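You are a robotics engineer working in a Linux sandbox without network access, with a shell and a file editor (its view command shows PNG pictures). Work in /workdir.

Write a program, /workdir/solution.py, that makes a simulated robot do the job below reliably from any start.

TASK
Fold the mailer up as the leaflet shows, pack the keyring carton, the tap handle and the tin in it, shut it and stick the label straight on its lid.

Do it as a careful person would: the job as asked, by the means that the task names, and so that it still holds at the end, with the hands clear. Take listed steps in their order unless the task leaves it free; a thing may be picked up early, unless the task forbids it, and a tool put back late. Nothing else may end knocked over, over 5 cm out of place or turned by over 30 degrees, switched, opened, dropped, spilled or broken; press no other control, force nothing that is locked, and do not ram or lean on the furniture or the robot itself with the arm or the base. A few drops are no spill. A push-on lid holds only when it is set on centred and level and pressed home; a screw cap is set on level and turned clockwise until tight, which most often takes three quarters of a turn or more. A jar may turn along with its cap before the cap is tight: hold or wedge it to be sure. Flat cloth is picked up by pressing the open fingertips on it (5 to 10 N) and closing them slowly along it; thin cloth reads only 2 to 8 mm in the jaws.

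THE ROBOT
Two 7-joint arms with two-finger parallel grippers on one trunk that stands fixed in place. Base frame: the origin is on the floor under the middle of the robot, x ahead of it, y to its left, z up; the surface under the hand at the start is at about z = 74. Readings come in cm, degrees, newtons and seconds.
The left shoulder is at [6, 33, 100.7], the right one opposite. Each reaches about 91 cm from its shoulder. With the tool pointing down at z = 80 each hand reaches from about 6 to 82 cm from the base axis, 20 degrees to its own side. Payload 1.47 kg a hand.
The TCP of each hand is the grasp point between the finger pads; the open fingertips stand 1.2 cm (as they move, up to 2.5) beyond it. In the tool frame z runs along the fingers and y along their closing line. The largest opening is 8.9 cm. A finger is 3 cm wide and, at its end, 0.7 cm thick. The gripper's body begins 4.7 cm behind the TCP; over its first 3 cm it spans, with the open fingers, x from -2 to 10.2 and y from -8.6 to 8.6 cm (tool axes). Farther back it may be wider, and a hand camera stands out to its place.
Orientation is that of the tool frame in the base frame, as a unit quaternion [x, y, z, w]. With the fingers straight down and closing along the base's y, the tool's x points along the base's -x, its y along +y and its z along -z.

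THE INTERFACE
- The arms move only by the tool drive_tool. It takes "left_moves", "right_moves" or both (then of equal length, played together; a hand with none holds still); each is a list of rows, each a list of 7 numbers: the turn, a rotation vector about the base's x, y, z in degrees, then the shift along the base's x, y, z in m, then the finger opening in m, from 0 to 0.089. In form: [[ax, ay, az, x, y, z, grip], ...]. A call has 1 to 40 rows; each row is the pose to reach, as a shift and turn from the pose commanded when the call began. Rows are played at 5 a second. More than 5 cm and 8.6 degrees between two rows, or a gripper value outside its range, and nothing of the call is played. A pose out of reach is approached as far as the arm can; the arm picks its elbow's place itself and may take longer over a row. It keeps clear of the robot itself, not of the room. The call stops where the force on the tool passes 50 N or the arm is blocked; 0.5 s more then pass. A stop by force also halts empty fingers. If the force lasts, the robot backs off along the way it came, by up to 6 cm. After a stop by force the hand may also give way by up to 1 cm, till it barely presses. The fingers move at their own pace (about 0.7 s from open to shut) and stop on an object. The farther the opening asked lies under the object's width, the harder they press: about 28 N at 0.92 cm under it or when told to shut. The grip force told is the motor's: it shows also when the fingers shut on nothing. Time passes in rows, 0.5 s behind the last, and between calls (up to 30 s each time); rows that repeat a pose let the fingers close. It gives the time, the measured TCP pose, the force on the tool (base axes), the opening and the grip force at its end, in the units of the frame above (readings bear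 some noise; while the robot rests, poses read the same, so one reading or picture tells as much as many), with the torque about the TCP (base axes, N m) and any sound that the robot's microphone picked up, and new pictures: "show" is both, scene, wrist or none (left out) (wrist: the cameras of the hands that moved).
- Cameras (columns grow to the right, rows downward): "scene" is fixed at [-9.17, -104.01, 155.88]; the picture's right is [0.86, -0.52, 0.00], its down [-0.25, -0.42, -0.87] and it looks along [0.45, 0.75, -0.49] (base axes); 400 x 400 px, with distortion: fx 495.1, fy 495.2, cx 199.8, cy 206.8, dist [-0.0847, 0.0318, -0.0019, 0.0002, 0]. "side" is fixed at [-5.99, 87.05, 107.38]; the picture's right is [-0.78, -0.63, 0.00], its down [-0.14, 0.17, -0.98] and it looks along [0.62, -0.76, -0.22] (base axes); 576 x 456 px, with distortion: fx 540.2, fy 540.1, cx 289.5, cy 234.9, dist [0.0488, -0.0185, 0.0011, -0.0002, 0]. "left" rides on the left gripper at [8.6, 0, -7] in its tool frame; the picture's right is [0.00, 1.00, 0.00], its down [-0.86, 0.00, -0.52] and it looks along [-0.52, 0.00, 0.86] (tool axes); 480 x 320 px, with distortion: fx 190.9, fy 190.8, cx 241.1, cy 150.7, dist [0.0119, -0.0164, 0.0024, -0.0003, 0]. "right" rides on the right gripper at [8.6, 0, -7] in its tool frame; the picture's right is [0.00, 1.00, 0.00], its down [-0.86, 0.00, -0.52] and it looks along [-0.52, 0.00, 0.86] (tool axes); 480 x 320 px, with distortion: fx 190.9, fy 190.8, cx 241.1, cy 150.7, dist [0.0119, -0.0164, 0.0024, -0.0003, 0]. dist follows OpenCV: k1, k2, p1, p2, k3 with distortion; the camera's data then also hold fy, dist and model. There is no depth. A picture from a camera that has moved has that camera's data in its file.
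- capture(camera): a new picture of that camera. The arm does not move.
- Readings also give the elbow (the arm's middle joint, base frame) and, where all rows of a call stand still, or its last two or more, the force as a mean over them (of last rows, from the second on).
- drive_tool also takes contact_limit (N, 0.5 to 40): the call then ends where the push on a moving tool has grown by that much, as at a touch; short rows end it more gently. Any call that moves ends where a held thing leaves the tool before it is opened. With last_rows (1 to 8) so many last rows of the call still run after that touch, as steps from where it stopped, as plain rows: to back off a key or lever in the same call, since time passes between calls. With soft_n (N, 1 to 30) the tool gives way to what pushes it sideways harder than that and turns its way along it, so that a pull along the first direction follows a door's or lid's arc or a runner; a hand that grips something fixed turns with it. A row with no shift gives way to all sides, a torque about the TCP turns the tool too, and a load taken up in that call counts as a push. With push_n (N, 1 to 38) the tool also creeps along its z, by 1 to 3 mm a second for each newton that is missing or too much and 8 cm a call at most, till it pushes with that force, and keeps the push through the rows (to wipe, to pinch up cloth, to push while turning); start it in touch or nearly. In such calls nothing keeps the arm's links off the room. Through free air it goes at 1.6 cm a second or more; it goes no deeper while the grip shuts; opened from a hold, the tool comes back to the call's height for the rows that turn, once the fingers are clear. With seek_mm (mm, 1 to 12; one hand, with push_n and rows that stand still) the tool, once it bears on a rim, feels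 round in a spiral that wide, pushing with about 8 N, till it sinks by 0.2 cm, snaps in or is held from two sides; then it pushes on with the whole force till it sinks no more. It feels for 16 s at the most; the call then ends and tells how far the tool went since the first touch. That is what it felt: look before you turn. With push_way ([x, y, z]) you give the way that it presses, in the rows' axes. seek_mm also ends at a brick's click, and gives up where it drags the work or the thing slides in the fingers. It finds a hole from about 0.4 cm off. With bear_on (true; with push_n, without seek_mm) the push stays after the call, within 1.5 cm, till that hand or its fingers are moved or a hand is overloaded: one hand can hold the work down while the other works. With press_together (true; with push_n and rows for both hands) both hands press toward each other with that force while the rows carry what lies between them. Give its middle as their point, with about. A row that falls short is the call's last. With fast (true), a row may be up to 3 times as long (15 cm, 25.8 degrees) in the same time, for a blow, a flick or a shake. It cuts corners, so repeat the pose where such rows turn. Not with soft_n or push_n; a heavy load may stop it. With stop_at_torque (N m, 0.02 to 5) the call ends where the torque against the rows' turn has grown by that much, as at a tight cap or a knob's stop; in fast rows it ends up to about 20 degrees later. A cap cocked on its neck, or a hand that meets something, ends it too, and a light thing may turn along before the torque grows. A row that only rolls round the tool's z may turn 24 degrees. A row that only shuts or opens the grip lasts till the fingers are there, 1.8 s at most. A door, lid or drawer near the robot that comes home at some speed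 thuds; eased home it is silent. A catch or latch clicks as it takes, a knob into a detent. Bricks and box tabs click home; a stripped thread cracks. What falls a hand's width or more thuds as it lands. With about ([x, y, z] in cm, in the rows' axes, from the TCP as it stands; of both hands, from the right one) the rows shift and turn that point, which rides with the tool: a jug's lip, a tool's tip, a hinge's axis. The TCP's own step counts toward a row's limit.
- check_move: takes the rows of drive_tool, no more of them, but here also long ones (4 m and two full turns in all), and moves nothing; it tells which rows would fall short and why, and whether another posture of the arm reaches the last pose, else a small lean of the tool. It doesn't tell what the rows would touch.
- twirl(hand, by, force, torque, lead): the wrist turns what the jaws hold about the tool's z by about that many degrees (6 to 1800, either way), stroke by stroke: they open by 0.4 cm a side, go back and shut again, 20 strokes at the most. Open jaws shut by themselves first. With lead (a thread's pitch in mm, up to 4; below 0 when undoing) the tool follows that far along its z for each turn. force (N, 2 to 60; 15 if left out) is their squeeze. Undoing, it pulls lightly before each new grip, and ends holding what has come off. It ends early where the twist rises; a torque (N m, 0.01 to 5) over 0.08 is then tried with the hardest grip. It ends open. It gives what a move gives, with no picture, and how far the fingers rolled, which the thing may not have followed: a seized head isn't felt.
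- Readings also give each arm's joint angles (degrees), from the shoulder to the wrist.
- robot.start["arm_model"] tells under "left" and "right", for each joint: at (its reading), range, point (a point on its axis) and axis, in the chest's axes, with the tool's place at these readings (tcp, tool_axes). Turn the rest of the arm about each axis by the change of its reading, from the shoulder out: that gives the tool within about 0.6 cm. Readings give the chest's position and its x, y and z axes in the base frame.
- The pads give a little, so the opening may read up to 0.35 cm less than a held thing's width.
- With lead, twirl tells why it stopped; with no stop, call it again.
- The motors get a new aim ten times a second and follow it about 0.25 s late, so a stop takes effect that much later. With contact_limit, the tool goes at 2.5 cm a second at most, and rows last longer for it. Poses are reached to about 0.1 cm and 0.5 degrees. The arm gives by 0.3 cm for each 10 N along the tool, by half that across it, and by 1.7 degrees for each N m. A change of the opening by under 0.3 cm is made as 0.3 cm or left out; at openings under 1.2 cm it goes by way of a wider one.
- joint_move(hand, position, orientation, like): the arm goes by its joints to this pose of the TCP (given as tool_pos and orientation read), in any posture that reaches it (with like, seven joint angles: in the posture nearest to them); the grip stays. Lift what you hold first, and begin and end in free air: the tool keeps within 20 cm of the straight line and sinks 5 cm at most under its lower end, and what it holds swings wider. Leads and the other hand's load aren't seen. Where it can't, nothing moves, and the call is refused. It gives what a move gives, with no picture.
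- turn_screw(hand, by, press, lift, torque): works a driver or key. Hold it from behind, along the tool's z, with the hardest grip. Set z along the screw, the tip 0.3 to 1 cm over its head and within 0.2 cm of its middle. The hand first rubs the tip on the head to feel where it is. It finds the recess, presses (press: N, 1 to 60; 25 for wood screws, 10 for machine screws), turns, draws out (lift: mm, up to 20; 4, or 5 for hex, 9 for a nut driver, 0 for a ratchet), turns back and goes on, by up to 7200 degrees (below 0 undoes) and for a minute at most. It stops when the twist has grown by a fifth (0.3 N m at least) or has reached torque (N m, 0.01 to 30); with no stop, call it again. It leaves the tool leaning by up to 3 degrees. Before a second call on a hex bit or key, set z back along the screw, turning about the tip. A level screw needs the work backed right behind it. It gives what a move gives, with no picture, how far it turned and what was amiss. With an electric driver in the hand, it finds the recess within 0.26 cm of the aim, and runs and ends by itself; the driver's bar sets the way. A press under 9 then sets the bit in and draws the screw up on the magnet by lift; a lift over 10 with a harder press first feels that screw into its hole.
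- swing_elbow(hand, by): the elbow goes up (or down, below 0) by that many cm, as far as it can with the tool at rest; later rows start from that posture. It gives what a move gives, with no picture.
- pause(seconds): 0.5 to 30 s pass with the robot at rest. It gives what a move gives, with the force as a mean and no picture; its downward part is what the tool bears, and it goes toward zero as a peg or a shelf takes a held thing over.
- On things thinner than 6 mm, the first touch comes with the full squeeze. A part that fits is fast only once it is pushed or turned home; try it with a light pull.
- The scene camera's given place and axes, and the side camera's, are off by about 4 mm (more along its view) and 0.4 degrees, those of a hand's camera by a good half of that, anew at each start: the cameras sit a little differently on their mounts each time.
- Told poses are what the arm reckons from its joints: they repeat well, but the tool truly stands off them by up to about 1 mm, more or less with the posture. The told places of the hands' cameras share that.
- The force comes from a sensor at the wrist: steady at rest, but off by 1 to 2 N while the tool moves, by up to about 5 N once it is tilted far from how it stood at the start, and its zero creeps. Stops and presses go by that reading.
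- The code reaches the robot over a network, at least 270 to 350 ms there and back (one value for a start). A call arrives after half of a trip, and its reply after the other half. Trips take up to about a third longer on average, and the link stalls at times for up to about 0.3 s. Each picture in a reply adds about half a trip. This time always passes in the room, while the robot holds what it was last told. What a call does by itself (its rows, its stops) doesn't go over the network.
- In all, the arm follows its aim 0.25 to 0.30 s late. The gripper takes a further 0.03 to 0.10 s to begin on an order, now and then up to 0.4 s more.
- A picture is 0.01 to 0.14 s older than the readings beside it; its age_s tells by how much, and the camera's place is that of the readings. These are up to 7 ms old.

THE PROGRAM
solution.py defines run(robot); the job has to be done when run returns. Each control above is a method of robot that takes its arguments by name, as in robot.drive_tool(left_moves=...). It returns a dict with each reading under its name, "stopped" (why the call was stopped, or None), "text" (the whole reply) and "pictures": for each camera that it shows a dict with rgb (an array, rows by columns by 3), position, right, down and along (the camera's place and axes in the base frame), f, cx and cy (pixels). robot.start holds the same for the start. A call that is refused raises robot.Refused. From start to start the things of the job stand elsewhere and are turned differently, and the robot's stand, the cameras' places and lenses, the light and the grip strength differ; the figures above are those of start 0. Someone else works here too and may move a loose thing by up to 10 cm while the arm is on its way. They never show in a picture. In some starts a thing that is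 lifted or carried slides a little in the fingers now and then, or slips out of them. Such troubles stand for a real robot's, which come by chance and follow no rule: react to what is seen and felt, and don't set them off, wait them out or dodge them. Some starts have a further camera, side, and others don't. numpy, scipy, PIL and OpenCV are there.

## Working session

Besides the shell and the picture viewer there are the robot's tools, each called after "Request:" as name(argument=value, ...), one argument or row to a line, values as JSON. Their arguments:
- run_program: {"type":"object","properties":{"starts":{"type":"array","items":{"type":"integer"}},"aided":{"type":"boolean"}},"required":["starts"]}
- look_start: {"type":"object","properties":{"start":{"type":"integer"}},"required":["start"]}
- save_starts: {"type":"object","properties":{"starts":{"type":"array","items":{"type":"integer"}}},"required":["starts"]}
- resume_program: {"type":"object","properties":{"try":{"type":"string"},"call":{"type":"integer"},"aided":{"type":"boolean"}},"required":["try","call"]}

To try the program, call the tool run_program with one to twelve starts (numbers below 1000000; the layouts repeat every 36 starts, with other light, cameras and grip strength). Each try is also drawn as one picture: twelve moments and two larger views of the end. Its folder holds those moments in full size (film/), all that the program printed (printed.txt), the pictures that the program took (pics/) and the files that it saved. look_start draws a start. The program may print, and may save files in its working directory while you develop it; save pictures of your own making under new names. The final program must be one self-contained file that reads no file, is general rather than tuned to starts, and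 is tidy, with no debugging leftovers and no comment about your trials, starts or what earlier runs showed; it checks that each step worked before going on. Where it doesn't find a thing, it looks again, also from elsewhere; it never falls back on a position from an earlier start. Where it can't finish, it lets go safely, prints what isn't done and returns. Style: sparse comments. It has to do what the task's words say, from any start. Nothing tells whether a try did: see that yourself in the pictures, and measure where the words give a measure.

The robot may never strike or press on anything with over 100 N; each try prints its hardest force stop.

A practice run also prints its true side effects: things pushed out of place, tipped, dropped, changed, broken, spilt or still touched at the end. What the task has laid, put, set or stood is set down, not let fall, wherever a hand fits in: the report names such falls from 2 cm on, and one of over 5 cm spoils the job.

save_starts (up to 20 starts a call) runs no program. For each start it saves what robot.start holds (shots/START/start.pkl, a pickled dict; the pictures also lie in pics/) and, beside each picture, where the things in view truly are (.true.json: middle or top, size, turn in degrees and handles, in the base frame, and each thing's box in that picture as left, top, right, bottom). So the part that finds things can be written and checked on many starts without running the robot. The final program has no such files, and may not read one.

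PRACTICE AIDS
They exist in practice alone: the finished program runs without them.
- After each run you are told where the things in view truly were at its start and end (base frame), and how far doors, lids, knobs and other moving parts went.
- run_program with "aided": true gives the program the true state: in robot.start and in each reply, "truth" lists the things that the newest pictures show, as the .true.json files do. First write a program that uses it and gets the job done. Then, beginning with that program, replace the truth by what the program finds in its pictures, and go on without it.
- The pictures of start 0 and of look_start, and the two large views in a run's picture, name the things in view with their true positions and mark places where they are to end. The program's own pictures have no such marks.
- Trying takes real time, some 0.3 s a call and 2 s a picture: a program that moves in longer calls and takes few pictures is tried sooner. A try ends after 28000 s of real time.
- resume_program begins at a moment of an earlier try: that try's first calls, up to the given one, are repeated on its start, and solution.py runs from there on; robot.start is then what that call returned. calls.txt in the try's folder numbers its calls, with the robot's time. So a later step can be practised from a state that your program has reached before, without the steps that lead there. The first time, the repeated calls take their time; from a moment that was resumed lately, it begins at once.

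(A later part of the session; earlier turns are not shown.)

```bash
cd /workdir && cat src/g_job.py
```

```text
from f_layout import *


def tip_of(pose): return pose[0] + pose[1].apply([0, 0, tip_length(pose[2])])
def turned(pose, like): return Frame((0, 0), 0, 0).tip(tip_of(pose), like[1], like[2])


def overhead(s, point, h=20):
    """A pose from which the hand's camera sees the point, past the fingers."""
    away = point[:2] - SHOULDER[s]
    return backed(Frame(point, bearing(away) / 2, point[2]).tip([0, 0, 0], tool(s, 0, 90, ramp(norm(away), 52, 78, 0, 32))), h)


class Job:
    def __init__(self, robot):
        self.arms = Arms(robot)
        self.eyes = Eyes(self.arms)
        self.state, self.items, self.label, self.edge = None, {}, None, None
        self.holds, self.locked, self.folding = dict.fromkeys(HAND), set(), False

    @property
    def box(self): return Box(self.state)

    # Moving

    def home(self, s):
        if self.folding:
            return Frame(self.state[:2], np.clip(wrap(self.state[2]), -25, 25)).tip([-8, 20 * s, 23], tool(s, 40, 45))
        return np.array([52, 26 * s, TABLE + 38]), tool(s, 38, 90), 0

    def travel(self, s, way):
        x, y, _ = self.arms.cmd[s][0]
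        self.arms.prepare(s, way, np.array([np.clip(x, 35, 50), s * max(s * y, 24), TABLE + 36]))

    def ready(self, s, B, *stages):
        """Turns the hand where it stands, in a posture that suits the stages."""
        way = rehearse(self.arms, B, s, stages)
        first = turned(self.arms.cmd[s], way[0])
        self.travel(s, [first, *between(first, way[0]), *way])
        return way[0]

    def begin(self, s, B, *stages):
        self.arms.go(s, [self.ready(s, B, *stages)])

    def go_home(self, s):
        self.travel(s, [self.home(s)])

    def finish(self, s):
        self.arms.go(s, away_from(self.arms.cmd[s]))
        self.go_home(s)

    def work(self, s, *stages, frame=None):
        B = frame or self.box
        self.begin(s, B, *stages)
        for stage in stages:
            stage(self.arms, B, s)
        self.finish(s)

    def hold(self, s, holder):
        """Has hand s hold the mailer, and frees the other. A half-raised lid would tip the blank if both let go."""
        for _ in range(3):
            B = self.box
            if self.holds[s]:
                held, at = self.holds[s]
                if held is holder and norm(at.o - B.o) < 1.3 and abs(at.yaw - B.yaw) < 5:
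                    return
                if held is hold_base and holder is hold_side:
                    self.hold(-s, hold_side)
                else:
                    self.let_go(s)
            if self.holds[-s] and holder is not hold_side:
                self.let_go(-s)
            self.begin(s, B, holder)
            holder(self.arms, B, s)
            self.holds[s] = holder, B
            if self.holds[-s]:
                self.let_go(-s)
            self.look({'front': 90} if holder is hold_front else {})
        raise Trouble("the mailer doesn't stay where it is held")

    def let_go(self, s):
        A, self.holds[s] = self.arms, None
        if norm(tip_of(A.cmd[s]) - tip_of(self.home(s))) > 6 and A.cmd[s][0][2] < TABLE + 30:
            if A.cmd[s][2] < A.opening(s) - 0.1:
                A.go(s, [A.shifted(s, 0, min(A.opening(s) + 2.5, 8.9))], dwell=2)
            A.go(s, [A.shifted(s, 1.5 * UP), *away_from(A.shifted(s, 1.5 * UP))])
        self.go_home(s)

    def free_hands(self):
        self.arms.loaded = False
        for s in sorted(HAND, key=lambda s: bool(self.holds[s])):
            for _ in range(3):
                try:
                    self.let_go(s)
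                    break
                except Trouble as trouble:
                    print(f'Drawing back: {trouble}')

    def attempt(self, action, *arguments):
        try:
            action(*arguments)
            return True
        except (Trouble, self.arms.robot.Refused) as trouble:
            print(f'Trouble: {trouble}')
            self.free_hands()
            return False

    # Looking

    def survey(self):
        A, E = self.arms, self.eyes
        for x, y in ((52, 24), (42, 36), (60, 20)):
            for s in sorted(HAND, key=lambda s: s * A.cmd[s][0][1]):
                self.travel(s, [(np.array([x, y * s, TABLE + 38]), tool(s, 0, 90), 0)])
            views = [E.take(name) for name in HAND.values()]
            for s in HAND:
                self.go_home(s)
            views += [E.take(name) for name in HAND.values()]
            self.state, self.edge = E.find_blank([E.take('scene')] + views), E.table_edge(views)
            if self.state is not None:
                break
        else:
            raise Unfinished("the mailer wasn't found")
        table = Plan((self.edge, -65), (55, 130), 0.4)
        near = Plan((self.edge, -60), (42, 70), 0.4)
        score, self.label = max((E.find_label(view, near, self.edge) for view in views[1::2]), key=lambda found: found[0])
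        if score < 0.9:
            self.seek_label()
        for item in ITEMS:
            score, F = max((E.find_item(item, view, table, self.edge, self.state) for view in views[::2]), key=lambda found: found[0])
            self.items[item] = F
            if score < 0.45:
                self.seek(item)
        known = [placed(outline, self.box) for outline in BLANK] + [placed(item.outline, F) for item, F in self.items.items()]
        return Layout(A, self.edge, self.label, E.find_leaflet(views[0], ROOM, known))

    def lookouts(self, s, last, z):
        """Looks from over the place where a thing was last, then from elsewhere: yields each view with the area to search."""
        places = [(x, y * s, z) for y in (30, 45, 12) for x in (self.edge + 12, self.edge + 30)]
        for k, place in enumerate(([last.o] if last else []) + places):
            near = last and not k
            self.travel(s, [overhead(s, np.array(place), 20 if near else 30)])
            yield self.eyes.take(HAND[s]), around(np.array(place), 15 if near else 24, 0.25 if near else 0.35)

    def seek(self, item):
        for _ in range(2):
            for k, (view, plan) in enumerate(self.lookouts(1, self.items[item], TABLE)):
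                score, F = self.eyes.find_item(item, view, plan, self.edge, self.state)
                if score > 0.45:
                    close = k == 0 and norm(F.o - self.items[item].o) < 6
                    self.items[item], found = self.eyes.fit_item(item, view, F)
                    if close:
                        return self.items[item]
                    break
        raise Unfinished(f"the {item.name} wasn't found")

    def seek_label(self):
        for _ in range(2):
            last = self.label
            for k, (view, plan) in enumerate(self.lookouts(-1, last, LABEL_Z)):
                score, F = self.eyes.find_label(view, plan, self.edge)
                if score > 0.9:
                    self.label, found = self.eyes.fit_label(view, F)
                    if last and k == 0 and norm(F.o - last.o) < 6:
                        return self.label
                    break
        raise Unfinished("the label wasn't found")

    def look(self, expected=None):
        """Finds how the mailer stands now; expected are the angles at which creases that were worked on should rest."""
        for rise in (0, 8, 16):
            state = self.eyes.track([self.eyes.take(name) for name in HAND.values()], self.state, expected or {})
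            if state is not None:
                self.state = state
                return
            self.free_hands()
            for s in HAND:
                self.travel(s, [backed(self.home(s), rise)])
        raise Unfinished('the mailer was lost from sight')

    # Making room

    def slide(self, poses, z, spots, force, step):
        """Takes a thing through the poses (x, y, yaw) by pressing on it; spots tells where, for each hand."""
        lengths = np.cumsum(np.r_[0, norm(np.diff(poses, axis=0) * [1, 1, 0.25]) + 1e-6])
        marks = np.linspace(0, lengths[-1], int(lengths[-1] / step) + 3)
        poses = np.stack([np.interp(marks, lengths, part) for part in poses.T], 1)
        paths = {s: np.c_[carried([spot], poses)[:, 0], np.full(len(poses), z)] for s, spot in spots.items()}
        for s in paths:
            self.begin(s, paths[s], lambda A, path, s: slide(A, {s: path}, force))
        slide(self.arms, paths, force)

    def drag(self, item, spot):
        F = self.items[item]
        self.slide(np.array([[*F.o[:2], 0], [*spot, 0]]), TABLE + item.thick, {1: (0, 0)}, 7, 1.4)
        self.items[item] = Frame(spot, F.yaw)
        self.arms.go(1, [backed(self.arms.cmd[1], 14)])

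    def shove(self, route):
        """Slides the blank along the route, as far as one stroke goes. The fingers slip, so they go farther than it."""
        way = route - route[0]
        stroke = route[0] + 1.35 * way[np.minimum.accumulate((np.abs(way[:, 2]) <= 52) & (norm(way[:, :2]) <= 18))]
        across = ray(90 - (stroke[0, 2] + stroke[-1, 2]) / 2)
        self.slide(stroke, TABLE + CARD, {s: 10 * s * across for s in HAND}, 22, 2.5)
        for s in HAND:
            self.finish(s)

    def make_room(self):
        """Brings the blank and the items to where the folding can be done; returns the hand that is to lead."""
        layout = self.survey()
        (goal, lead), drags, nudges = layout.work_place(self.state[:3], self.items), 0, 0
        fresh = None
        for _ in range(36):
            route = layout.route(self.state[:3], goal, self.items)
            drag = layout.next_drag(self.state[:3], goal, lead, route, self.items) if drags < 9 else None
            left = norm((route[-1] - route[0]) * [1, 1, 0.28])
            if drag:
                if fresh is drag[0]:
                    drags += 1
                    self.attempt(self.drag, *drag)
                fresh = drag[0]
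                self.seek(fresh)
            elif left > ramp(nudges, 0, 5, 1.5, 4) or self.reach_spare(lead) < ramp(nudges, 0, 5, 5, 0):
                fresh, nudges = None, nudges + (left < 6)
                self.go_home(1)
                self.attempt(self.shove, route)
                self.find_blank()
            else:
                self.state[2] = wrap(self.state[2])
                return lead
        raise Unfinished("the mailer couldn't be brought within reach")

    def reach_spare(self, lead):
        farther = self.state.copy()
        farther[0] += 0.7
        return self.room_for(lead, lift_back, frame=Box(farther))

    def find_blank(self):
        state = self.eyes.find_blank([self.eyes.take(name) for name in HAND.values()])
        if state is None:
            self.survey()
        else:
            self.state = state

    # Folding

    def held_work(self, s, holder, stage):
        self.hold(-s, holder)
        self.work(s, stage)

    def bend(self, s, holder, stage, expected):
        self.attempt(self.held_work, s, holder, stage)
        self.look(expected)

    def settle(self, wants):
        """Works on the first lack that wants() tells of, until there is none; it asks for less as tries go on."""
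        tries = Counter()
        while lacks := [want for want in wants() if self.box.angles[want[0]] < want[1] * (1 - 0.07 * tries[want[:2]])]:
            crease, least, action, *arguments = lacks[0]
            tries[crease, least] += 1
            if tries[crease, least] > 4:
                raise Unfinished(f"the crease {crease} doesn't stay bent")
            action(*arguments)

    def wall_wants(self, lead):
        """In their order: (crease, least angle, what to do about it)."""
        angles, bend = self.box.angles, self.bend
        if angles['back'] < 45:
            yield 'front', 19, bend, lead, hold_base, lift_front, {'front': 31}
        if angles['outer', -lead] < 25:
            yield 'back', 16, bend, lead, hold_base, lift_back, {'back': 25}
            if max(angles['back ear', s] for s in HAND) < 45:
                yield 'back', 83, bend, lead, hold_side, fold_back, {'back': 95, ('back ear', 1): -30, ('back ear', -1): -30}
            for s in (lead, -lead):
                yield ('back ear', s), 76, bend, s, hold_side, fold_back_ear, {('back ear', s): 90, 'back': 75}
            yield 'back', 84, bend, -lead, hold_side, square_back, {'back': 92}
            yield 'front', 58, bend, -lead, hold_side, fold_front, {'front': 72}
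        for s in (-lead, lead):
            if angles['outer', s] < 25:
                yield ('front ear', s), 78, bend, s, hold_front, fold_front_ear, {('front ear', s): 92}
            if s not in self.locked:
                yield ('inner', s), np.inf, self.side, s

    def lock_side(self, s):
        self.hold(-s, hold_front)
        outer, roll = side_bends(self.box, s)
        rise = [right_side] if outer > 25 and roll > 75 else [roll_side] if outer + roll > 40 else [lift_side, roll_side]
        self.work(s, *rise, close_side, seat_side)

    def side(self, s):
        """The tab clicks into its slot; without that hold the side springs back."""
        self.arms.heard, stood = '', self.box.angles['outer', s] > 84
        self.attempt(self.lock_side, s)
        if 'click' not in self.arms.heard:
            self.look({('outer', s): 50, ('top', s): 55, ('inner', s): 48})
            if not stood or self.box.angles['outer', s] < 84:
                return
        self.locked.add(s)
        for name, angle in (('outer', 90), ('top', 94), ('inner', 85), ('front ear', 90), ('back ear', 90)):
            self.state[SLOT[name, s]] = angle
        self.look({'back': 90})

    def fold_tray(self):
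        lead = self.make_room()
        self.folding = True
        for s in HAND:
            self.go_home(s)
        self.find_blank()
        self.settle(partial(self.wall_wants, lead))
        self.free_hands()

    # Packing

    def carry_in(self, item, floor):
        A, B, F = self.arms, self.box, self.items[item]
        turns = [wrap(F.yaw + a - B.yaw - item.turn) for a in (0, 180)] if item.period else [0, 30, -30, 60, -60, 90]
        others = np.array([G.o for other, G in self.items.items() if other is not item]).reshape(-1, 3)

        def stages(F): return lambda A, _, s: pick_up(A, F, s, item), partial(bring, item=item, F=F), partial(stow, item=item, floor=floor)

        def merit(F):
            near = min([9, *(norm(others - F.at([0, v, 0])).min(initial=9) for v in (-4, 4))])
            return min(A.room(1, rehearse(A, B, 1, stages(F))), 12) - 0.02 * abs(F.yaw - B.yaw - item.turn) + near
        F = max((Frame(F.o, B.yaw + item.turn + turn) for turn in turns), key=merit)
        self.begin(1, B, *stages(F))
        try:
            pick_up(A, F, 1, item)
            bring(A, B, 1, item, F)
            stow(A, B, 1, item, floor, self.slid(item, self.items[item].yaw - F.yaw))
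        except Trouble:
            if A.loaded and A.opening(1) > item.width - item.squeeze + 0.4:
                put_back(A, B, 1, item, F)
            elif (np.abs(B.local(A.cmd[1][0])[:2]) < [4, 7]).all():
                return
            raise

    def slid(self, item, turn):
        """How far the held item lies off the fingers' middle, along u and v."""
        B = self.box
        held = Frame(B.at([0, 28, 0]), B.yaw + item.turn + turn, TABLE + 2.5)
        F, found = self.eyes.fit_item(item, self.eyes.take('left'), held, 1.5)
        off = B.R.inv().apply(F.o - held.o)[:2] @ ray(item.turn) * (found > 0.55)
        if abs(off) > 1.5:
            raise Trouble(f'the {item.name} lies off centre in the fingers')
        return off * ray(item.turn)

    def pack(self):
        floor = CARD
        for item in ITEMS:
            for _ in range(5):
                self.seek(item)
                done = self.attempt(self.carry_in, item, floor)
                self.free_hands()
                self.look()
                if done:
                    break
            else:
                raise Unfinished(f"the {item.name} couldn't be packed")
            floor += item.thick
            del self.items[item]

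    # Shutting

    def room_for(self, s, *stages, frame=None):
        return min(self.arms.room(s, rehearse(self.arms, frame or self.box, s, stages)), 10)

    def close_lid(self, s):
        A, B = self.arms, self.box
        self.begin(-s, B, back_up, catch_lid, press_lid)
        back_up(A, B, -s)
        self.begin(s, B, tuck_flap, leave_flap)
        tuck_flap(A, B, s)
        catch_lid(A, B, -s)
        leave_flap(A, B, s)
        press_lid(A, B, -s)
        for hand in (s, -s):
            self.finish(hand)

    def lid_wants(self):
        for s in HAND:
            yield ('wing', s), 84, self.bend, s, hold_wall, fold_wing, {('wing', s): 93}
        s = max((-1, 1), key=lambda s: self.room_for(s, fold_flap))
        yield 'flap', 30, self.bend, s, hold_wall, fold_flap, {'flap': 44, 'lid': 3}

    def shut(self):
        self.settle(self.lid_wants)
        self.free_hands()
        self.look({name: self.box.angles[name] for name in ('lid', 'flap')})
        for _ in range(4):
            s = max((-1, 1), key=lambda s: min(self.room_for(s, tuck_flap, leave_flap), self.room_for(-s, back_up, catch_lid, press_lid)))
            self.look({'lid': 91, 'flap': 90} if self.attempt(self.close_lid, s) else {'lid': 20, 'flap': 65})
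            if self.box.angles['lid'] > 86:
                return
        raise Unfinished("the lid doesn't stay shut")

    # Labelling

    def label_place(self, turn=0):
        B = Frame(self.state[:2], self.state[2] + turn)
        return Frame(B.at([0.2, -1.9, 0]), B.yaw, TABLE + 7)

    def label_stages(self, swing):
        return lambda A, _, s: peel_label(A, self.label, s, swing), partial(lay_label, swing=swing), partial(leave_label, swing=swing)

    def label_grasp(self):
        """The swing of the hand about the label's corner, and the turn of the box, with which the arm can do it."""
        best = -np.inf, 0, 0
        for turn in (0, 20, 40, 60):
            for swing in (30, 15, 45, 0, 60, 75, 88):
                room = self.room_for(-1, *self.label_stages(swing), frame=self.label_place(turn))
                best = max(best, (room, swing, turn), key=lambda choice: choice[0])
                if room >= 7:
                    return swing, turn
        return best[1:]

    def turn_box(self, turn):
        self.slide(self.state[:3] + np.linspace(0, [0, 0, 1.2 * turn], 13), TABLE + 7, {s: (0, 8 * s) for s in HAND}, 8, 1.4)
        self.state[2] += turn
        for s in HAND:
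            self.finish(s)

    def stick_label(self, swing):
        A, F = self.arms, self.label_place()
        stages = self.label_stages(swing)
        pin = self.ready(1, F, pin_label)
        self.begin(-1, F, *stages)
        for stage in stages[:2]:
            stage(A, F, -1)
        A.go(1, [pin])
        pin_label(A, F, 1)
        stages[2](A, F, -1)
        self.finish(-1)
        self.let_go(1)

    def put_label(self):
        for _ in range(3):
            self.seek_label()
            for _ in range(3):
                swing, turn = self.label_grasp()
                if not turn:
                    break
                self.go_home(-1)
                self.attempt(self.turn_box, turn)
                self.look()
            self.attempt(self.stick_label, swing)
            self.look()
            if self.label_on_lid():
                self.attempt(lambda: self.work(-1, smooth_label, frame=self.label_place()))
                return
        raise Unfinished("the label isn't on the lid")

    def label_on_lid(self):
        goal = self.label_place()
        F, found = self.eyes.fit_label(self.eyes.take('right'), goal, (2, 1.5, 1, 0.6, 0.3, 0.3))
        return found > 0.4


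def run(robot):
    job = Job(robot)
    steps = [('folding the mailer', job.fold_tray), ('packing', job.pack),
             ('shutting the lid', job.shut), ('labelling', job.put_label)]
    for k, (_, step) in enumerate(steps):
        try:
            step()
        except (Unfinished, Trouble, robot.Refused) as reason:
            job.free_hands()
            print(f"Stopped, because {reason}. Not done: {', '.join(name for name, _ in steps[k:])}.")
            return
    print('The mailer is packed, shut and labelled.')
```

```bash
cd /workdir; cat lg.sh; for s in 0 1 3 7 9 14 16 17 21 24 30 35; do echo "== $s"; grep -E "Trouble|STOP|OVERRIDE" runs/060_start$s/log.txt | cut -c1-170 | head -24; done
```

```text
#!/bin/bash
# lg.sh RUN START [from to]: log without the item lines and joint moves
grep -v "find_item\|fit_item\|joint_move \(left\|right\) $" runs/$1_start$2/log.txt | awk -v a=${3:-0} -v b=${4:-99999} '($1+0>=a && $1+0<=b)' | sed 's/; the commanded pose.*//; s/(the readings are.*//; s/\[\] //g; s/ \[\]//g' | cut -c1-${W:-260}
== 0
88   STOP stopped in row 2 (right hand): the force on the tool passed its limit at 50 N (the readings are from after the stop); the commanded pose is now the me
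89 Trouble: stopped in row 2 (right hand): the force on the tool passed its limit at 50 N (the readings are from after the stop); the commanded pose is now the measured o
123   STOP stopped in row 5 (right hand): the force on the tool passed its limit at 50 N (the readings are from after the stop); the commanded pose is now the me
124 Trouble: stopped in row 5 (right hand): the force on the tool passed its limit at 50 N (the readings are from after the stop); the commanded pose is now the measured 
159   STOP stopped in row 4 (right hand): the force on the tool passed its limit at 50 N (the readings are from after the stop); the commanded pose is now the me
161 Trouble: stopped in row 4 (right hand): the force on the tool passed its limit at 50 N (the readings are from after the stop); the commanded pose is now the measured 
864   OVERRIDE [6]
876   OVERRIDE [6]
910 Trouble: the finger has lost the flap
954 Trouble: the finger has lost the flap
999 Trouble: the finger has lost the flap
1045 Trouble: the finger has lost the flap
== 1
113   STOP stopped in row 2 (right hand): the force on the tool passed its limit at 50 N (the readings are from after the stop); the commanded pose is now the me
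114 Trouble: stopped in row 2 (right hand): the force on the tool passed its limit at 50 N (the readings are from after the stop); the commanded pose is now the measured 
472   STOP stopped in row 8 (right hand): the held thing left the tool; the commanded pose is now the measured one
850   OVERRIDE [6]
862   OVERRIDE [6]
887 Trouble: the finger has lost the flap
922 Trouble: the finger has lost the flap
957 Trouble: the finger has lost the flap
989 Trouble: the finger has lost the flap
== 3
205   STOP stopped in row 3 (right hand): the held thing left the tool; the commanded pose is now the measured one
576 Trouble: the keyring carton is not between the fingers
815   OVERRIDE [6]
828   OVERRIDE [6]
851 Trouble: the finger has lost the flap
881 Trouble: the finger has lost the flap
915 Trouble: the finger has lost the flap
947 Trouble: the finger has lost the flap
== 7
105   STOP stopped in row 6 (right hand): the force on the tool passed its limit at 50 N (the readings are from after the stop); the commanded pose is now the me
107 Trouble: stopped in row 6 (right hand): the force on the tool passed its limit at 50 N (the readings are from after the stop); the commanded pose is now the measured 
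877   OVERRIDE [6]
890   OVERRIDE [6]
915 Trouble: the finger has lost the flap
946 Trouble: the finger has lost the flap
978 Trouble: the finger has lost the flap
1010 Trouble: the finger has lost the flap
== 9
204   STOP stopped in row 5 (right hand): the force on the tool passed its limit at 50 N (the readings are from after the stop); the commanded pose is now the me
206 Trouble: stopped in row 5 (right hand): the force on the tool passed its limit at 50 N (the readings are from after the stop); the commanded pose is now the measured 
537   STOP stopped in row 3 (right hand): the held thing left the tool; the commanded pose is now the measured one
798   STOP stopped in row 8 (right hand): the held thing left the tool; the commanded pose is now the measured one
904 Trouble: the side is not between the fingers
974 Trouble: the side is not between the fingers
1012   STOP stopped in row 4 (left hand): the held thing left the tool; the commanded pose is now the measured one
1050 Trouble: the side is not between the fingers
1118 Trouble: the side is not between the fingers
== 14
30 Trouble: there was nothing to press on
155   STOP stopped in row 4 (left hand): the force on the tool passed its limit at 50 N (the readings are from after the stop); the commanded pose is now the mea
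157 Trouble: stopped in row 4 (left hand): the force on the tool passed its limit at 50 N (the readings are from after the stop); the commanded pose is now the measured o
193   STOP stopped in row 3 (left hand): the force on the tool passed its limit at 50 N (the readings are from after the stop); the commanded pose is now the mea
194 Trouble: stopped in row 3 (left hand): the force on the tool passed its limit at 50 N (the readings are from after the stop); the commanded pose is now the measured o
230   STOP stopped in row 9 (right hand): the force on the tool passed its limit at 50 N (the readings are from after the stop); the commanded pose is now the me
232 Trouble: stopped in row 9 (right hand): the force on the tool passed its limit at 50 N (the readings are from after the stop); the commanded pose is now the measured 
362   STOP stopped in row 10 (right hand): the force on the tool passed its limit at 50 N (the readings are from after the stop); the commanded pose is now the m
365 Trouble: stopped in row 10 (right hand): the force on the tool passed its limit at 50 N (the readings are from after the stop); the commanded pose is now the measured
512   STOP stopped in row 3 (left hand): the held thing left the tool; the commanded pose is now the measured one
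781   STOP stopped in row 8 (left hand): the held thing left the tool; the commanded pose is now the measured one
1157   OVERRIDE [6]
1170   OVERRIDE [6]
1201 Trouble: the finger has lost the flap
1245 Trouble: the finger has lost the flap
1279 Trouble: the finger has lost the flap
1314 Trouble: the finger has lost the flap
== 16
141   STOP stopped in row 3 (left hand): the force on the tool passed its limit at 50 N (the readings are from after the stop); the commanded pose is now the mea
142 Trouble: stopped in row 3 (left hand): the force on the tool passed its limit at 50 N (the readings are from after the stop); the commanded pose is now the measured o
303   STOP stopped in row 2 (right hand): the arm was blocked (forearm on something outside); the commanded pose is now the measured one
305 Trouble: stopped in row 2 (right hand): the arm was blocked (forearm on something outside); the commanded pose is now the measured one
327   OVERRIDE [4]
379   STOP stopped in row 4 (right hand): the held thing left the tool; the commanded pose is now the measured one
398   STOP stopped in row 2 (right hand): the arm was blocked (forearm on something outside); the commanded pose is now the measured one
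400 Trouble: stopped in row 2 (right hand): the arm was blocked (forearm on something outside); the commanded pose is now the measured one
420   STOP stopped in row 2 (right hand): the arm was blocked (forearm on something outside); the commanded pose is now the measured one
421 Trouble: stopped in row 2 (right hand): the arm was blocked (forearm on something outside); the commanded pose is now the measured one
438   STOP stopped in row 2 (right hand): the arm was blocked (forearm on something outside); the commanded pose is now the measured one
440 Trouble: stopped in row 2 (right hand): the arm was blocked (forearm on something outside); the commanded pose is now the measured one
== 17
92   STOP stopped in row 8 (right hand): the force on the tool passed its limit at 50 N (the readings are from after the stop); the commanded pose is now the me
95 Trouble: stopped in row 8 (right hand): the force on the tool passed its limit at 50 N (the readings are from after the stop); the commanded pose is now the measured o
133   STOP stopped in row 9 (right hand): the force on the tool passed its limit at 50 N (the readings are from after the stop); the commanded pose is now the me
136 Trouble: stopped in row 9 (right hand): the force on the tool passed its limit at 50 N (the readings are from after the stop); the commanded pose is now the measured 
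214   STOP stopped in row 2 (right hand): the force on the tool passed its limit at 50 N (the readings are from after the stop); the commanded pose is now the me
215 Trouble: stopped in row 2 (right hand): the force on the tool passed its limit at 50 N (the readings are from after the stop); the commanded pose is now the measured 
251   STOP stopped in row 2 (right hand): the force on the tool passed its limit at 50 N (the readings are from after the stop); the commanded pose is now the me
252 Trouble: stopped in row 2 (right hand): the force on the tool passed its limit at 50 N (the readings are from after the stop); the commanded pose is now the measured 
288   STOP stopped in row 6 (right hand): the force on the tool passed its limit at 50 N (the readings are from after the stop); the commanded pose is now the me
290 Trouble: stopped in row 6 (right hand): the force on the tool passed its limit at 50 N (the readings are from after the stop); the commanded pose is now the measured 
333   STOP stopped in row 2 (left hand): the force on the tool passed its limit at 50 N (the readings are from after the stop); the commanded pose is now the mea
334 Trouble: stopped in row 2 (left hand): the force on the tool passed its limit at 50 N (the readings are from after the stop); the commanded pose is now the measured o
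371   STOP stopped in row 5 (left hand): the force on the tool passed its limit at 50 N (the readings are from after the stop); the commanded pose is now the mea
373 Trouble: stopped in row 5 (left hand): the force on the tool passed its limit at 50 N (the readings are from after the stop); the commanded pose is now the measured o
574   STOP stopped in row 3 (right hand): the held thing left the tool; the commanded pose is now the measured one
814   STOP stopped in row 8 (left hand): the force on the tool passed its limit at 50 N (the readings are from after the stop); the commanded pose is now the mea
817 Trouble: stopped in row 8 (left hand): the force on the tool passed its limit at 50 N (the readings are from after the stop); the commanded pose is now the measured o
896   OVERRIDE [15]
== 21
51 Trouble: there was nothing to press on
135   STOP stopped in row 7 (right hand): the force on the tool passed its limit at 50 N (the readings are from after the stop); the commanded pose is now the me
137 Trouble: stopped in row 7 (right hand): the force on the tool passed its limit at 50 N (the readings are from after the stop); the commanded pose is now the measured 
326   STOP stopped in row 3 (right hand): the held thing left the tool; the commanded pose is now the measured one
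748 Trouble: the left arm fell short
966   OVERRIDE [6]
979   OVERRIDE [6]
1009 Trouble: the finger has lost the flap
1042 Trouble: the finger has lost the flap
1076 Trouble: the finger has lost the flap
1113 Trouble: the finger has lost the flap
== 24
159   STOP stopped in row 3 (right hand): the held thing left the tool; the commanded pose is now the measured one
584 Trouble: a finger came down on something by the tin
792   OVERRIDE [6]
804   OVERRIDE [6]
832 Trouble: the finger has lost the flap
848   OVERRIDE [6]
877 Trouble: the finger has lost the flap
918 Trouble: the finger has lost the flap
950 Trouble: the finger has lost the flap
== 30
198   STOP stopped in row 3 (right hand): the held thing left the tool; the commanded pose is now the measured one
812   OVERRIDE [6]
824   OVERRIDE [6]
853 Trouble: the finger has lost the flap
897 Trouble: the finger has lost the flap
939 Trouble: the finger has lost the flap
974 Trouble: the finger has lost the flap
== 35
68 Trouble: there was nothing to press on
500   OVERRIDE [0]
613   STOP stopped in row 1 (left hand): the held thing left the tool; the commanded pose is now the measured one
614 Trouble: stopped in row 1 (left hand): the held thing left the tool; the commanded pose is now the measured one
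724   STOP stopped in row 4 (left hand): the held thing left the tool; the commanded pose is now the measured one
726 Trouble: stopped in row 4 (left hand): the held thing left the tool; the commanded pose is now the measured one
884   OVERRIDE [6]
897   OVERRIDE [6]
966   STOP stopped in row 4 (left hand): the force on the tool passed its limit at 50 N (the readings are from after the stop); the commanded pose is now the mea
968 Trouble: stopped in row 4 (left hand): the force on the tool passed its limit at 50 N (the readings are from after the stop); the commanded pose is now the measured o
1040   STOP stopped in row 4 (left hand): the force on the tool passed its limit at 50 N (the readings are from after the stop); the commanded pose is now the mea
1042 Trouble: stopped in row 4 (left hand): the force on the tool passed its limit at 50 N (the readings are from after the stop); the commanded pose is now the measured 
```

```bash
cd /workdir && cat src/b_arms.py devtail.py
```

```text
from a_core import *


class Arms:
    def __init__(self, robot):
        self.robot, self.last, self.loaded = robot, robot.start, False
        self.chains = {s: Chain(s, robot.start['arm_model'][HAND[s]], robot.start['chest position']) for s in HAND}
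        self.cmd = {s: (*self.pose(s), min(8.9, self.opening(s))) for s in HAND}
        self.heard, self.zero = '', {s: 0 for s in HAND}

    def pose(self, s): return np.array(self.last[HAND[s] + '_tool_pos'], float), Rot.from_quat(self.last[HAND[s] + '_orientation'])
    def force(self, s): return np.array(self.last[HAND[s] + '_ft_force'], float) - self.zero[s]
    def tare(self, s): self.zero[s] += self.force(s)
    def opening(self, s): return float(self.last[HAND[s] + '_opening'])
    def joints(self, s): return np.array([self.last[HAND[s] + '_joint angles']], float)
    def sync(self, s): self.cmd[s] = (*self.pose(s), self.cmd[s][2])

    def shifted(self, s, d, grip=None):
        p, R, g = self.cmd[s]
        return p + d, R, g if grip is None else grip

    def rows(self, way, s, step, turn):
        return [row for a, b in zip([self.cmd[s], *way], way) for row in between(a, b, step, turn)]

    def send(self, rows, **options):
        """Plays as many of the hands' rows as go in one call. Returns how far it came, and whether that was short."""
        moves = {HAND[s] + '_moves': [[*np.degrees((R * self.cmd[s][1].inv()).as_rotvec()).tolist(), *((p - self.cmd[s][0]) / 100).tolist(),
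                                       float(np.clip(g / 100, 0, 0.089))] for p, R, g in way[:40]] for s, way in rows.items()}
        self.last = self.robot.drive_tool(**moves, **options)
        stopped, text = self.last['stopped'], self.last['text']
        self.heard += ' '.join(re.findall('heard: (.*)', text))
        cut = re.search(r'(?:stopped in|out of reach.*?) row (\d+)', stopped or text)
        for s, way in rows.items():
            done = min(int(cut.group(1)) if cut else 40, len(way))
            self.cmd[s] = way[done - 1]
        for s in HAND if stopped else rows if cut or 'push_n' in options else ():
            self.sync(s)
        return done, bool(stopped or cut)

    def go(self, s, way, step=4.5, turn=8.4, dwell=0, **options):
        """Drives hand s through [(position, rotation, opening), ...]; False where it ended at the touch asked for."""
        rows = self.rows(way, s, step, turn) + [way[-1]] * dwell
        while rows:
            other = self.cmd[-s]
            done, short = self.send({s: rows}, **options)
            aim, rows, stopped = rows[done - 1], rows[done:], self.last['stopped']
            if stopped:
                if 'as much as was asked' in stopped:
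                    return False
                if self.loaded or 'left the tool' not in stopped:
                    raise Trouble(stopped)
                if norm(other[0] - self.cmd[-s][0]) > 0.1:
                    self.go(-s, [other])
                rows = [aim, *rows]
            elif short and (norm(self.cmd[s][0] - aim[0]) > 1 or (self.cmd[s][1] * aim[1].inv()).magnitude() > 0.1):
                raise Trouble(f'the {HAND[s]} arm fell short')
            if short:
                rows = self.rows(rows, s, step, turn)
        return True

    def together(self, rows):
        """Drives the hands through their rows in step."""
        for k in range(0, max(map(len, rows.values())), 40):
            if self.send({s: way[k:] for s, way in rows.items()})[1]:
                raise Trouble(self.last['stopped'] or 'an arm fell short')

    def room(self, s, way):
        chain = self.chains[s]
        return chain.follow(chain.postures(way[0]), way).max(initial=-90)

    def prepare(self, s, way, park):
        """Brings the hand to the way's first pose, in a posture from which the arm can follow the rest.

        The posture is changed, where that is needed, in the free air at park.
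        """
        chain, now = self.chains[s], self.joints(s)
        leads = rolling(self.cmd[s], way[0])
        rooms = [chain.follow(now, lead + way)[0] for lead in leads]
        pick = int(rooms[0] < min(rooms[1], 10))
        if rooms[pick] < 6:
            there = (park, *way[0][1:])
            postures = chain.postures(there)
            room = chain.follow(postures, between(there, way[0]) + way)
            ranked = np.argsort(0.02 * np.abs(postures - now).sum(1) - np.minimum(room, 16))
            for k in [k for k in ranked if room[k] > rooms[pick] + 3][:4]:
                try:
                    self.go(s, [self.shifted(s, UP * max(TABLE + 31 - self.cmd[s][0][2], 0), there[2])])
                except Trouble:
                    pass
                try:
                    self.last = self.robot.joint_move(hand=HAND[s], position=park.tolist(), orientation=there[1].as_quat().tolist(),
                                                      like=postures[k].tolist())
                except self.robot.Refused:
                    continue
                self.sync(s)
                break
            leads = rolling(self.cmd[s], way[0])
            pick = int(np.argmax([min(chain.follow(self.joints(s), lead + way)[0], 10) for lead in leads]))
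        self.go(s, leads[pick])


class Rehearsal(Arms):
    """Stands in for the arms and only notes the poses asked of them."""

    def __init__(self, arms):
        self.cmd, self.loaded, self.heard, self.way = dict(arms.cmd), False, '', []

    def pose(self, s): return self.cmd[s][:2]
    def force(self, s): return np.full(3, np.nan)
    def tare(self, s): pass
    def opening(self, s): return np.nan

    def go(self, s, way, **_):
        if not self.way:
            self.cmd[s] = way[0]
        self.way += self.rows(way, s, 4.5, 8.4)
        self.cmd[s] = way[-1]
        return True

    def together(self, rows):
        for s, way in rows.items():
            self.go(s, way[::3] + way[-1:])


def away_from(pose):
    p, R, grip = backed(pose, 8)
    return [(p, R, grip), (np.r_[p[:2], max(p[2], TABLE + 19)], R, grip)]


def rehearse(arms, B, s, stages):
    """The poses that the stages lead the hand through, coming and going along its own axis."""
    stand_in = Rehearsal(arms)
    for stage in stages:
        stage(stand_in, B, s)
    way = stand_in.way
    return [backed(way[0], 8), backed(way[0], 4), *way, backed(way[-1], 4), *away_from(way[-1])]
import pickle, sys, traceback, time
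_print=print
LOG=open('log.txt','a',buffering=1); SHOTS=[]; T={}; JOB=[]
def print(*a): _print(f"{JOB[0].arms.last['clock']:.0f}" if JOB else '',*a,file=LOG)
def shout(*a): print(*a); _print(*a)
NAMES={'front':'front wall','back':'back wall','lid':'lid','flap':'tuck flap'}
for _s in HAND:
    for _k,_n in (('outer','outer wall'),('top','wall top'),('inner','inner wall'),('front ear','front ear'),('back ear','back ear'),('wing','lid wing')): NAMES[_k,_s]=f'{HAND[_s]} {_n}'
def short(c): return ''.join(w[0] for w in NAMES[c].split()).upper()
def truth_of(r):
    t=r.get('truth') or []
    if isinstance(t,dict): t=t.get('things',t)
    return {x['name']:x for x in t}
def _take(self,name):
    A=self.arms; r=A.robot.capture(camera=name); pic=r['pictures'][name]; T.update(truth_of(r))
    d=dict(name=name,pic=pic,truth=truth_of(r),q={s:A.joints(s) for s in HAND},pose={s:(A.pose(s)[0],A.pose(s)[1].as_quat(),A.opening(s)) for s in HAND},
           tag=' '.join(f.name for f in traceback.extract_stack()[-3:-1]),clock=A.last['clock'],state=None if JOB[0].state is None else JOB[0].state.copy())
    SHOTS.append(d)
    with open('shots.pkl','ab') as f: pickle.dump(d,f)
    return View(name,pic,self.mounts.setdefault(name,np.zeros(6)),robot_solids(A))
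Eyes.take=_take
def true_state(state):
    st=state.copy(); known=[]
    for k,c in enumerate(CREASES):
        if 'mailer '+NAMES[c] in T: st[3+k]=T['mailer '+NAMES[c]]['now']; known.append(c)
    l,r,m=T.get('mailer left outer wall'),T.get('mailer right outer wall'),T.get('mailer')
    if l and r:
        a,b=np.array(l['pivot'][:2]),np.array(r['pivot'][:2]); st[:2]=(a+b)/2; st[2]+=wrap(bearing(a-b)-90-st[2])
    elif m: st[:2]=m['centre'][:2]; st[2]+=wrap(m['yaw']+90-st[2],180)
    if l or r or m: known.append('pose')
    return st,known
def note(*a):
    with open('shots.pkl','ab') as f: pickle.dump(a,f)
def _look(self,expected=None):
    expected=expected or {}; before=self.state.copy(); T.clear(); t0=time.process_time(); flush(); QUAL.clear()
    try: LOOK(self,expected)
    except Unfinished:
        if not T: raise
        print('LOST')
    t0=time.process_time()-t0
    if DEV.get('pics'):
        for name in self.eyes.fixed[:int(DEV['pics'])]: self.eyes.take(name)
    st,known=true_state(self.state); note('look',before,expected,st,known,self.state.copy()); save(self)
    out=[f'{short(c)}={self.state[3+k]:.0f}'+('?' if c not in known and T else f'({st[3+k]:.0f})' if abs(st[3+k]-self.state[3+k])>3 else '') for k,c in enumerate(CREASES) if c in expected or abs(st[3+k]-before[3+k])>7 or abs(st[3+k]-self.state[3+k])>7]
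    e=self.state[:3]-st[:3]
    print('LOOK @%.1f,%.1f,%.0f'%tuple(self.state[:3]),'q'+'/'.join(f'{q:.2f}' for q in QUAL),*(['err %.1f,%.1f,%.1f'%tuple(e)] if norm(e*[1,1,.2])>.25 else []),*(['tilt',T['mailer']['tilt']] if T.get('mailer',{}).get('tilt') else []),*out,*([f'cpu{t0:.0f}'] if t0>6 else []))
    if DEV.get('look','1')=='1':
        bad=np.abs(st-self.state)>np.r_[.6,.6,3,np.full(len(CREASES),12)]
        if bad.any(): print('  OVERRIDE',np.flatnonzero(bad).tolist()); self.state=np.where(bad,st,self.state)
QUAL=[]
def save(job):
    fr=lambda F: F and (F.o,F.yaw)
    with open('jobs.pkl','ab') as f: pickle.dump(dict(clock=job.arms.last['clock'],state=job.state,mounts=job.eyes.mounts,edge=job.edge,label=fr(job.label),locked=job.locked,
        items={i.name:fr(F) for i,F in job.items.items()},holds={s:h and (h[0].__name__,np.r_[h[1].o[:2],h[1].yaw]) for s,h in job.holds.items()},grips={s:job.arms.cmd[s][2] for s in HAND}),f)
def revive(robot,run):
    f=open(f'/workdir/runs/{run}/jobs.pkl','rb'); d=None
    while True:
        try: e=pickle.load(f)
        except EOFError: break
        if d is None or e['clock']<=robot.start['clock']+1: d=e
    job=Job(robot); fr=lambda x: x and Frame(x[0],x[1],x[0][2]); job.eyes.fixed=['scene']
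    job.state,job.eyes.mounts,job.edge,job.label,job.locked,job.folding=d['state'],d['mounts'],d['edge'],fr(d['label']),d['locked'],True
    job.items={i:fr(d['items'][i.name]) for i in ITEMS if i.name in d['items']}
    job.holds={s:h and (globals()[h[0]],Box(np.r_[h[1],np.zeros(16)])) for s,h in d['holds'].items()}
    for s in HAND: job.arms.cmd[s]=(*job.arms.cmd[s][:2],d['grips'][s])
    return job
def ticket(tag):
    import os
    for k in range(999):
        try: os.makedirs(f'/tmp/tickets/{tag}_{k}'); return k
        except FileExistsError: pass
LOOK=Job.look; Job.look=_look
def watch(cls,name,after):
    f=getattr(cls,name)
    def g(self,*a,**k):
        r=f(self,*a,**k); o=after(self,r,*a,**k); return r if o is None else o
    setattr(cls,name,g)
watch(Eyes,'quality',lambda self,r,*a: QUAL.append(r))
def off(F,name,period,add=0):
    t=T.get(name)
    return f"off {F.o[0]-t['centre'][0]:.1f},{F.o[1]-t['centre'][1]:.1f},{wrap(F.yaw-t['yaw']-add,period or 1):.0f}" if t and F else ''
def _item(self,r,item,*a,**k):
    print(' ',sys._getframe(1).f_locals['f'].__name__,item.name,*(f'{x:.2f}' if not isinstance(x,Frame) else '@%.1f,%.1f,%.0f %s'%(*x.o[:2],x.yaw,off(x,item.name,item.period)) for x in r))
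    t=T.get(item.name)
    if t and DEV.get('items','1')=='1':
        F=[x for x in r if isinstance(x,Frame)][0]; G=Frame(t['centre'],t['yaw'],F.o[2])
        if norm(F.o-G.o)<1 and (r[0] is F or r[0]>0.45): return
        print('  OVERRIDE item')
        return (G,1) if r[0] is F else (1,G)
watch(Eyes,'find_item',_item); watch(Eyes,'fit_item',_item)
def _label(self,r,*a,**k): print('  label',*(f'{x:.2f}' if not isinstance(x,Frame) else '@%.1f,%.1f,%.0f %s'%(*x.o[:2],x.yaw,off(x,'label',180,90)) for x in r if x is not None))
watch(Eyes,'find_label',_label); watch(Eyes,'fit_label',_label)
FB=Job.find_blank
def _fb(self): T.clear(); FB(self)
Job.find_blank=_fb
def _blank(self,r,*a):
    print('BLANK',None if r is None else np.round(r[:3],1).tolist(),*([] if r is None or not T else ['err',np.round(r[:3]-true_state(r)[0][:3],1).tolist()]))
watch(Eyes,'find_blank',_blank)
watch(Layout,'work_place',lambda self,r,*a: print('GOAL',r[0].tolist(),r[1],'edge',self.edge))
watch(Layout,'next_drag',lambda self,r,*a: r and print('DRAG',r[0].name,r[1].tolist()))
watch(Job,'label_grasp',lambda self,r: print('GRASP',r))
GO=Arms.go; TRACE=[]
def _go(self,s,way,*a,**k):
    f=sys._getframe(1); who=f.f_code.co_name; heard=self.heard
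    if who in ('pry','press'): who=f.f_back.f_code.co_name
    try: return GO(self,s,way,*a,**k)
    finally:
        if who in STAGES:
            F=(JOB[0].box.R.inv().apply(self.force(s)) if JOB[0].state is not None else self.force(s))
            if not TRACE or TRACE[0]!=(who,s): flush(); TRACE.append((who,s))
            TRACE.append(','.join(f'{v:.0f}' for v in F).replace('-0','0')+('*' if self.heard!=heard else '')+(f'g{self.opening(s):.1f}' if abs(self.opening(s)-self.cmd[s][2])>0.25 else ''))
            if DEV.get('snap') and who in DEV['snap'].split(','):
                for name in [HAND[s],HAND[-s]]:
                    keep=dict(T); T.clear(); JOB[0].eyes.take(name); st,known=true_state(JOB[0].state); T.clear(); T.update(keep)
                    TRACE.append('['+' '.join(f'{short(c)}{st[3+k]:.0f}' for k,c in enumerate(CREASES) if c in known and abs(st[3+k]-JOB[0].state[3+k])>4)+']')
        else: flush()
def flush():
    if TRACE: print(' ',TRACE[0][0],'LR'[TRACE[0][1]<0],*TRACE[1:]); TRACE.clear()
Arms.go=_go
STAGES={n for n,f in list(globals().items()) if callable(f) and getattr(f,'__code__',None) and f.__code__.co_varnames[:1]==('A',)}
class Spy:
    def __init__(self,robot): self.r=robot; self.start=robot.start; self.Refused=robot.Refused
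    def __getattr__(self,n): return getattr(self.r,n)
    def joint_move(self,**k):
        try: r=self.r.joint_move(**k); print('  joint_move',k['hand'],r['stopped'] or ''); return r
        except self.Refused as e: print('  joint_move refused',str(e)[:100]); raise
    def drive_tool(self,**k):
        r=self.r.drive_tool(**k)
        if r['stopped'] and 'as much as was asked' not in r['stopped']: flush(); print('  STOP',r['stopped'][:150])
        for l in r['text'].split('\n'):
            if 'out of reach' in l: flush(); print('  SHORT',l[:150],{h:r[h+'_joint angles'] for h in HAND.values() if h+'_moves' in k})
        return r
INIT=Job.__init__
def _init(self,robot): INIT(self,robot); JOB.append(self)
Job.__init__=_init
RUN=run
def run(robot):
    if 'arm_model' not in robot.start: robot.start['arm_model']=pickle.load(open('/workdir/shots/0/start.pkl','rb'))['arm_model']
    try:
        if 'resume' in DEV: globals()['robot']=Spy(robot); exec(open('/workdir/'+DEV['resume']).read(),globals())
        else: RUN(Spy(robot))
    except Exception: print(traceback.format_exc())
    flush(); LOG.close(); _print(open('log.txt').read().strip().split('\n')[-1][:200])
```

```bash
cd /workdir && W=200 ./lg.sh 060 0 820 1060; echo; W=200 ./lg.sh 060 35 870 1200
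```

```text
826   fold_wing R 0,0,0 -1,0,0 0,0,0
834 LOOK @46.8,7.8,-0 q0.84 RLW=91?
858   fold_flap R 0,0,0 0,2,2g0.3 0,0,0
864 LOOK @46.7,7.8,-0 q0.80 L=-1 TF=123(49)
864   OVERRIDE [6]
876 LOOK @46.6,7.7,-1 q0.77 L=-3? TF=120(49)
876   OVERRIDE [6]
895   back_up L 0,0,0
910 Trouble: the finger has lost the flap
912   tuck_flap R 0,0,0 [L1] [L1] -1,0,3 [L19 TF122] [L19 TF122] 1,0,8 [L17 TF106] [L17 TF106]
925 LOOK @46.5,7.8,0 q0.93 L=6? TF=68
944   back_up L 0,0,0
954 Trouble: the finger has lost the flap
956   tuck_flap R 0,0,0 0,0,0
972 LOOK @46.4,7.8,1 q0.93 L=3? TF=69
991   back_up L 0,0,0
999 Trouble: the finger has lost the flap
1002   tuck_flap R 0,0,0 -1,0,2 [L16 TF123] [L16 TF123]
1014 LOOK @46.4,7.8,1 q0.92 L=3? TF=74
1035   back_up L 0,0,0
1045 Trouble: the finger has lost the flap
1048   tuck_flap R 0,0,0 0,0,0

878   fold_flap R 0,0,-1 0,0,4 0,-1,-1
884 LOOK @51.1,-4.5,354 q0.83 err 0.5,0.5,0.1 L=4 TF=118(45)
884   OVERRIDE [6]
897 LOOK @50.9,-4.7,354 q0.89 err 0.3,0.3,-0.0 L=1? TF=119(45)
897   OVERRIDE [6]
912   back_up R 0,0,-1
928   tuck_flap L 0,0,0 -5,0,7 [L23 TF115] [L23 TF115] -5,1,8 [L59 TF115] [L59 TF115]
934   catch_lid R 0,-1,-2 [L58 TF115] [L58 TF115] 1,0,3 [L62 TF115] [L62 TF115]
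937   leave_flap L 0,0,0
941   press_lid R 0,-4,21 [L90 TF89] [L90 TF89] 0,0,-1 [L90 TF90] [L90 TF90]
950 LOOK @51.6,-5.1,352 q0.94 err 0.3,0.3,-0.1 L=80? TF=90?
963   back_up R 0,-1,-1
966   STOP stopped in row 4 (left hand): the force on the tool passed its limit at 50 N 
968 Trouble: stopped in row 4 (left hand): the force on the tool passed its limit at 50 N 
971   tuck_flap L -1,1,2 [L90] [L90]
978 LOOK @51.6,-5.0,353 q0.93 err 0.4,0.4,0.3 L=81? TF=91?
991   back_up R 0,-1,-1
1005   tuck_flap L -3,5,27 [L90] [L90] -3,-4,-24 [L89] [L89] -9,-5,-18 [L90] [L90]
1011   catch_lid R 0,-1,-1 [L90] [L90] 0,-1,0 [L90] [L90]
1014   leave_flap L 3,-5,-27
1018   press_lid R -2,-5,21 [L90] [L90] -1,-1,-1 [L90] [L90]
1025 LOOK @54.0,-6.4,345 q0.94 err 0.4,0.4,0.3 L=81? TF=89?
1038   back_up R 0,-2,-1
1040   STOP stopped in row 4 (left hand): the force on the tool passed its limit at 50 N 
1042 Trouble: stopped in row 4 (left hand): the force on the tool passed its limit at 50 N 
1044   tuck_flap L 2,-4,-24 [L90] [L90]
1052 LOOK @54.0,-6.5,345 q0.93 err 0.4,0.3,0.1 L=81? TF=90?
1057 Stopped, because the lid doesn't stay shut. Not done: shutting the lid, labelling.
```

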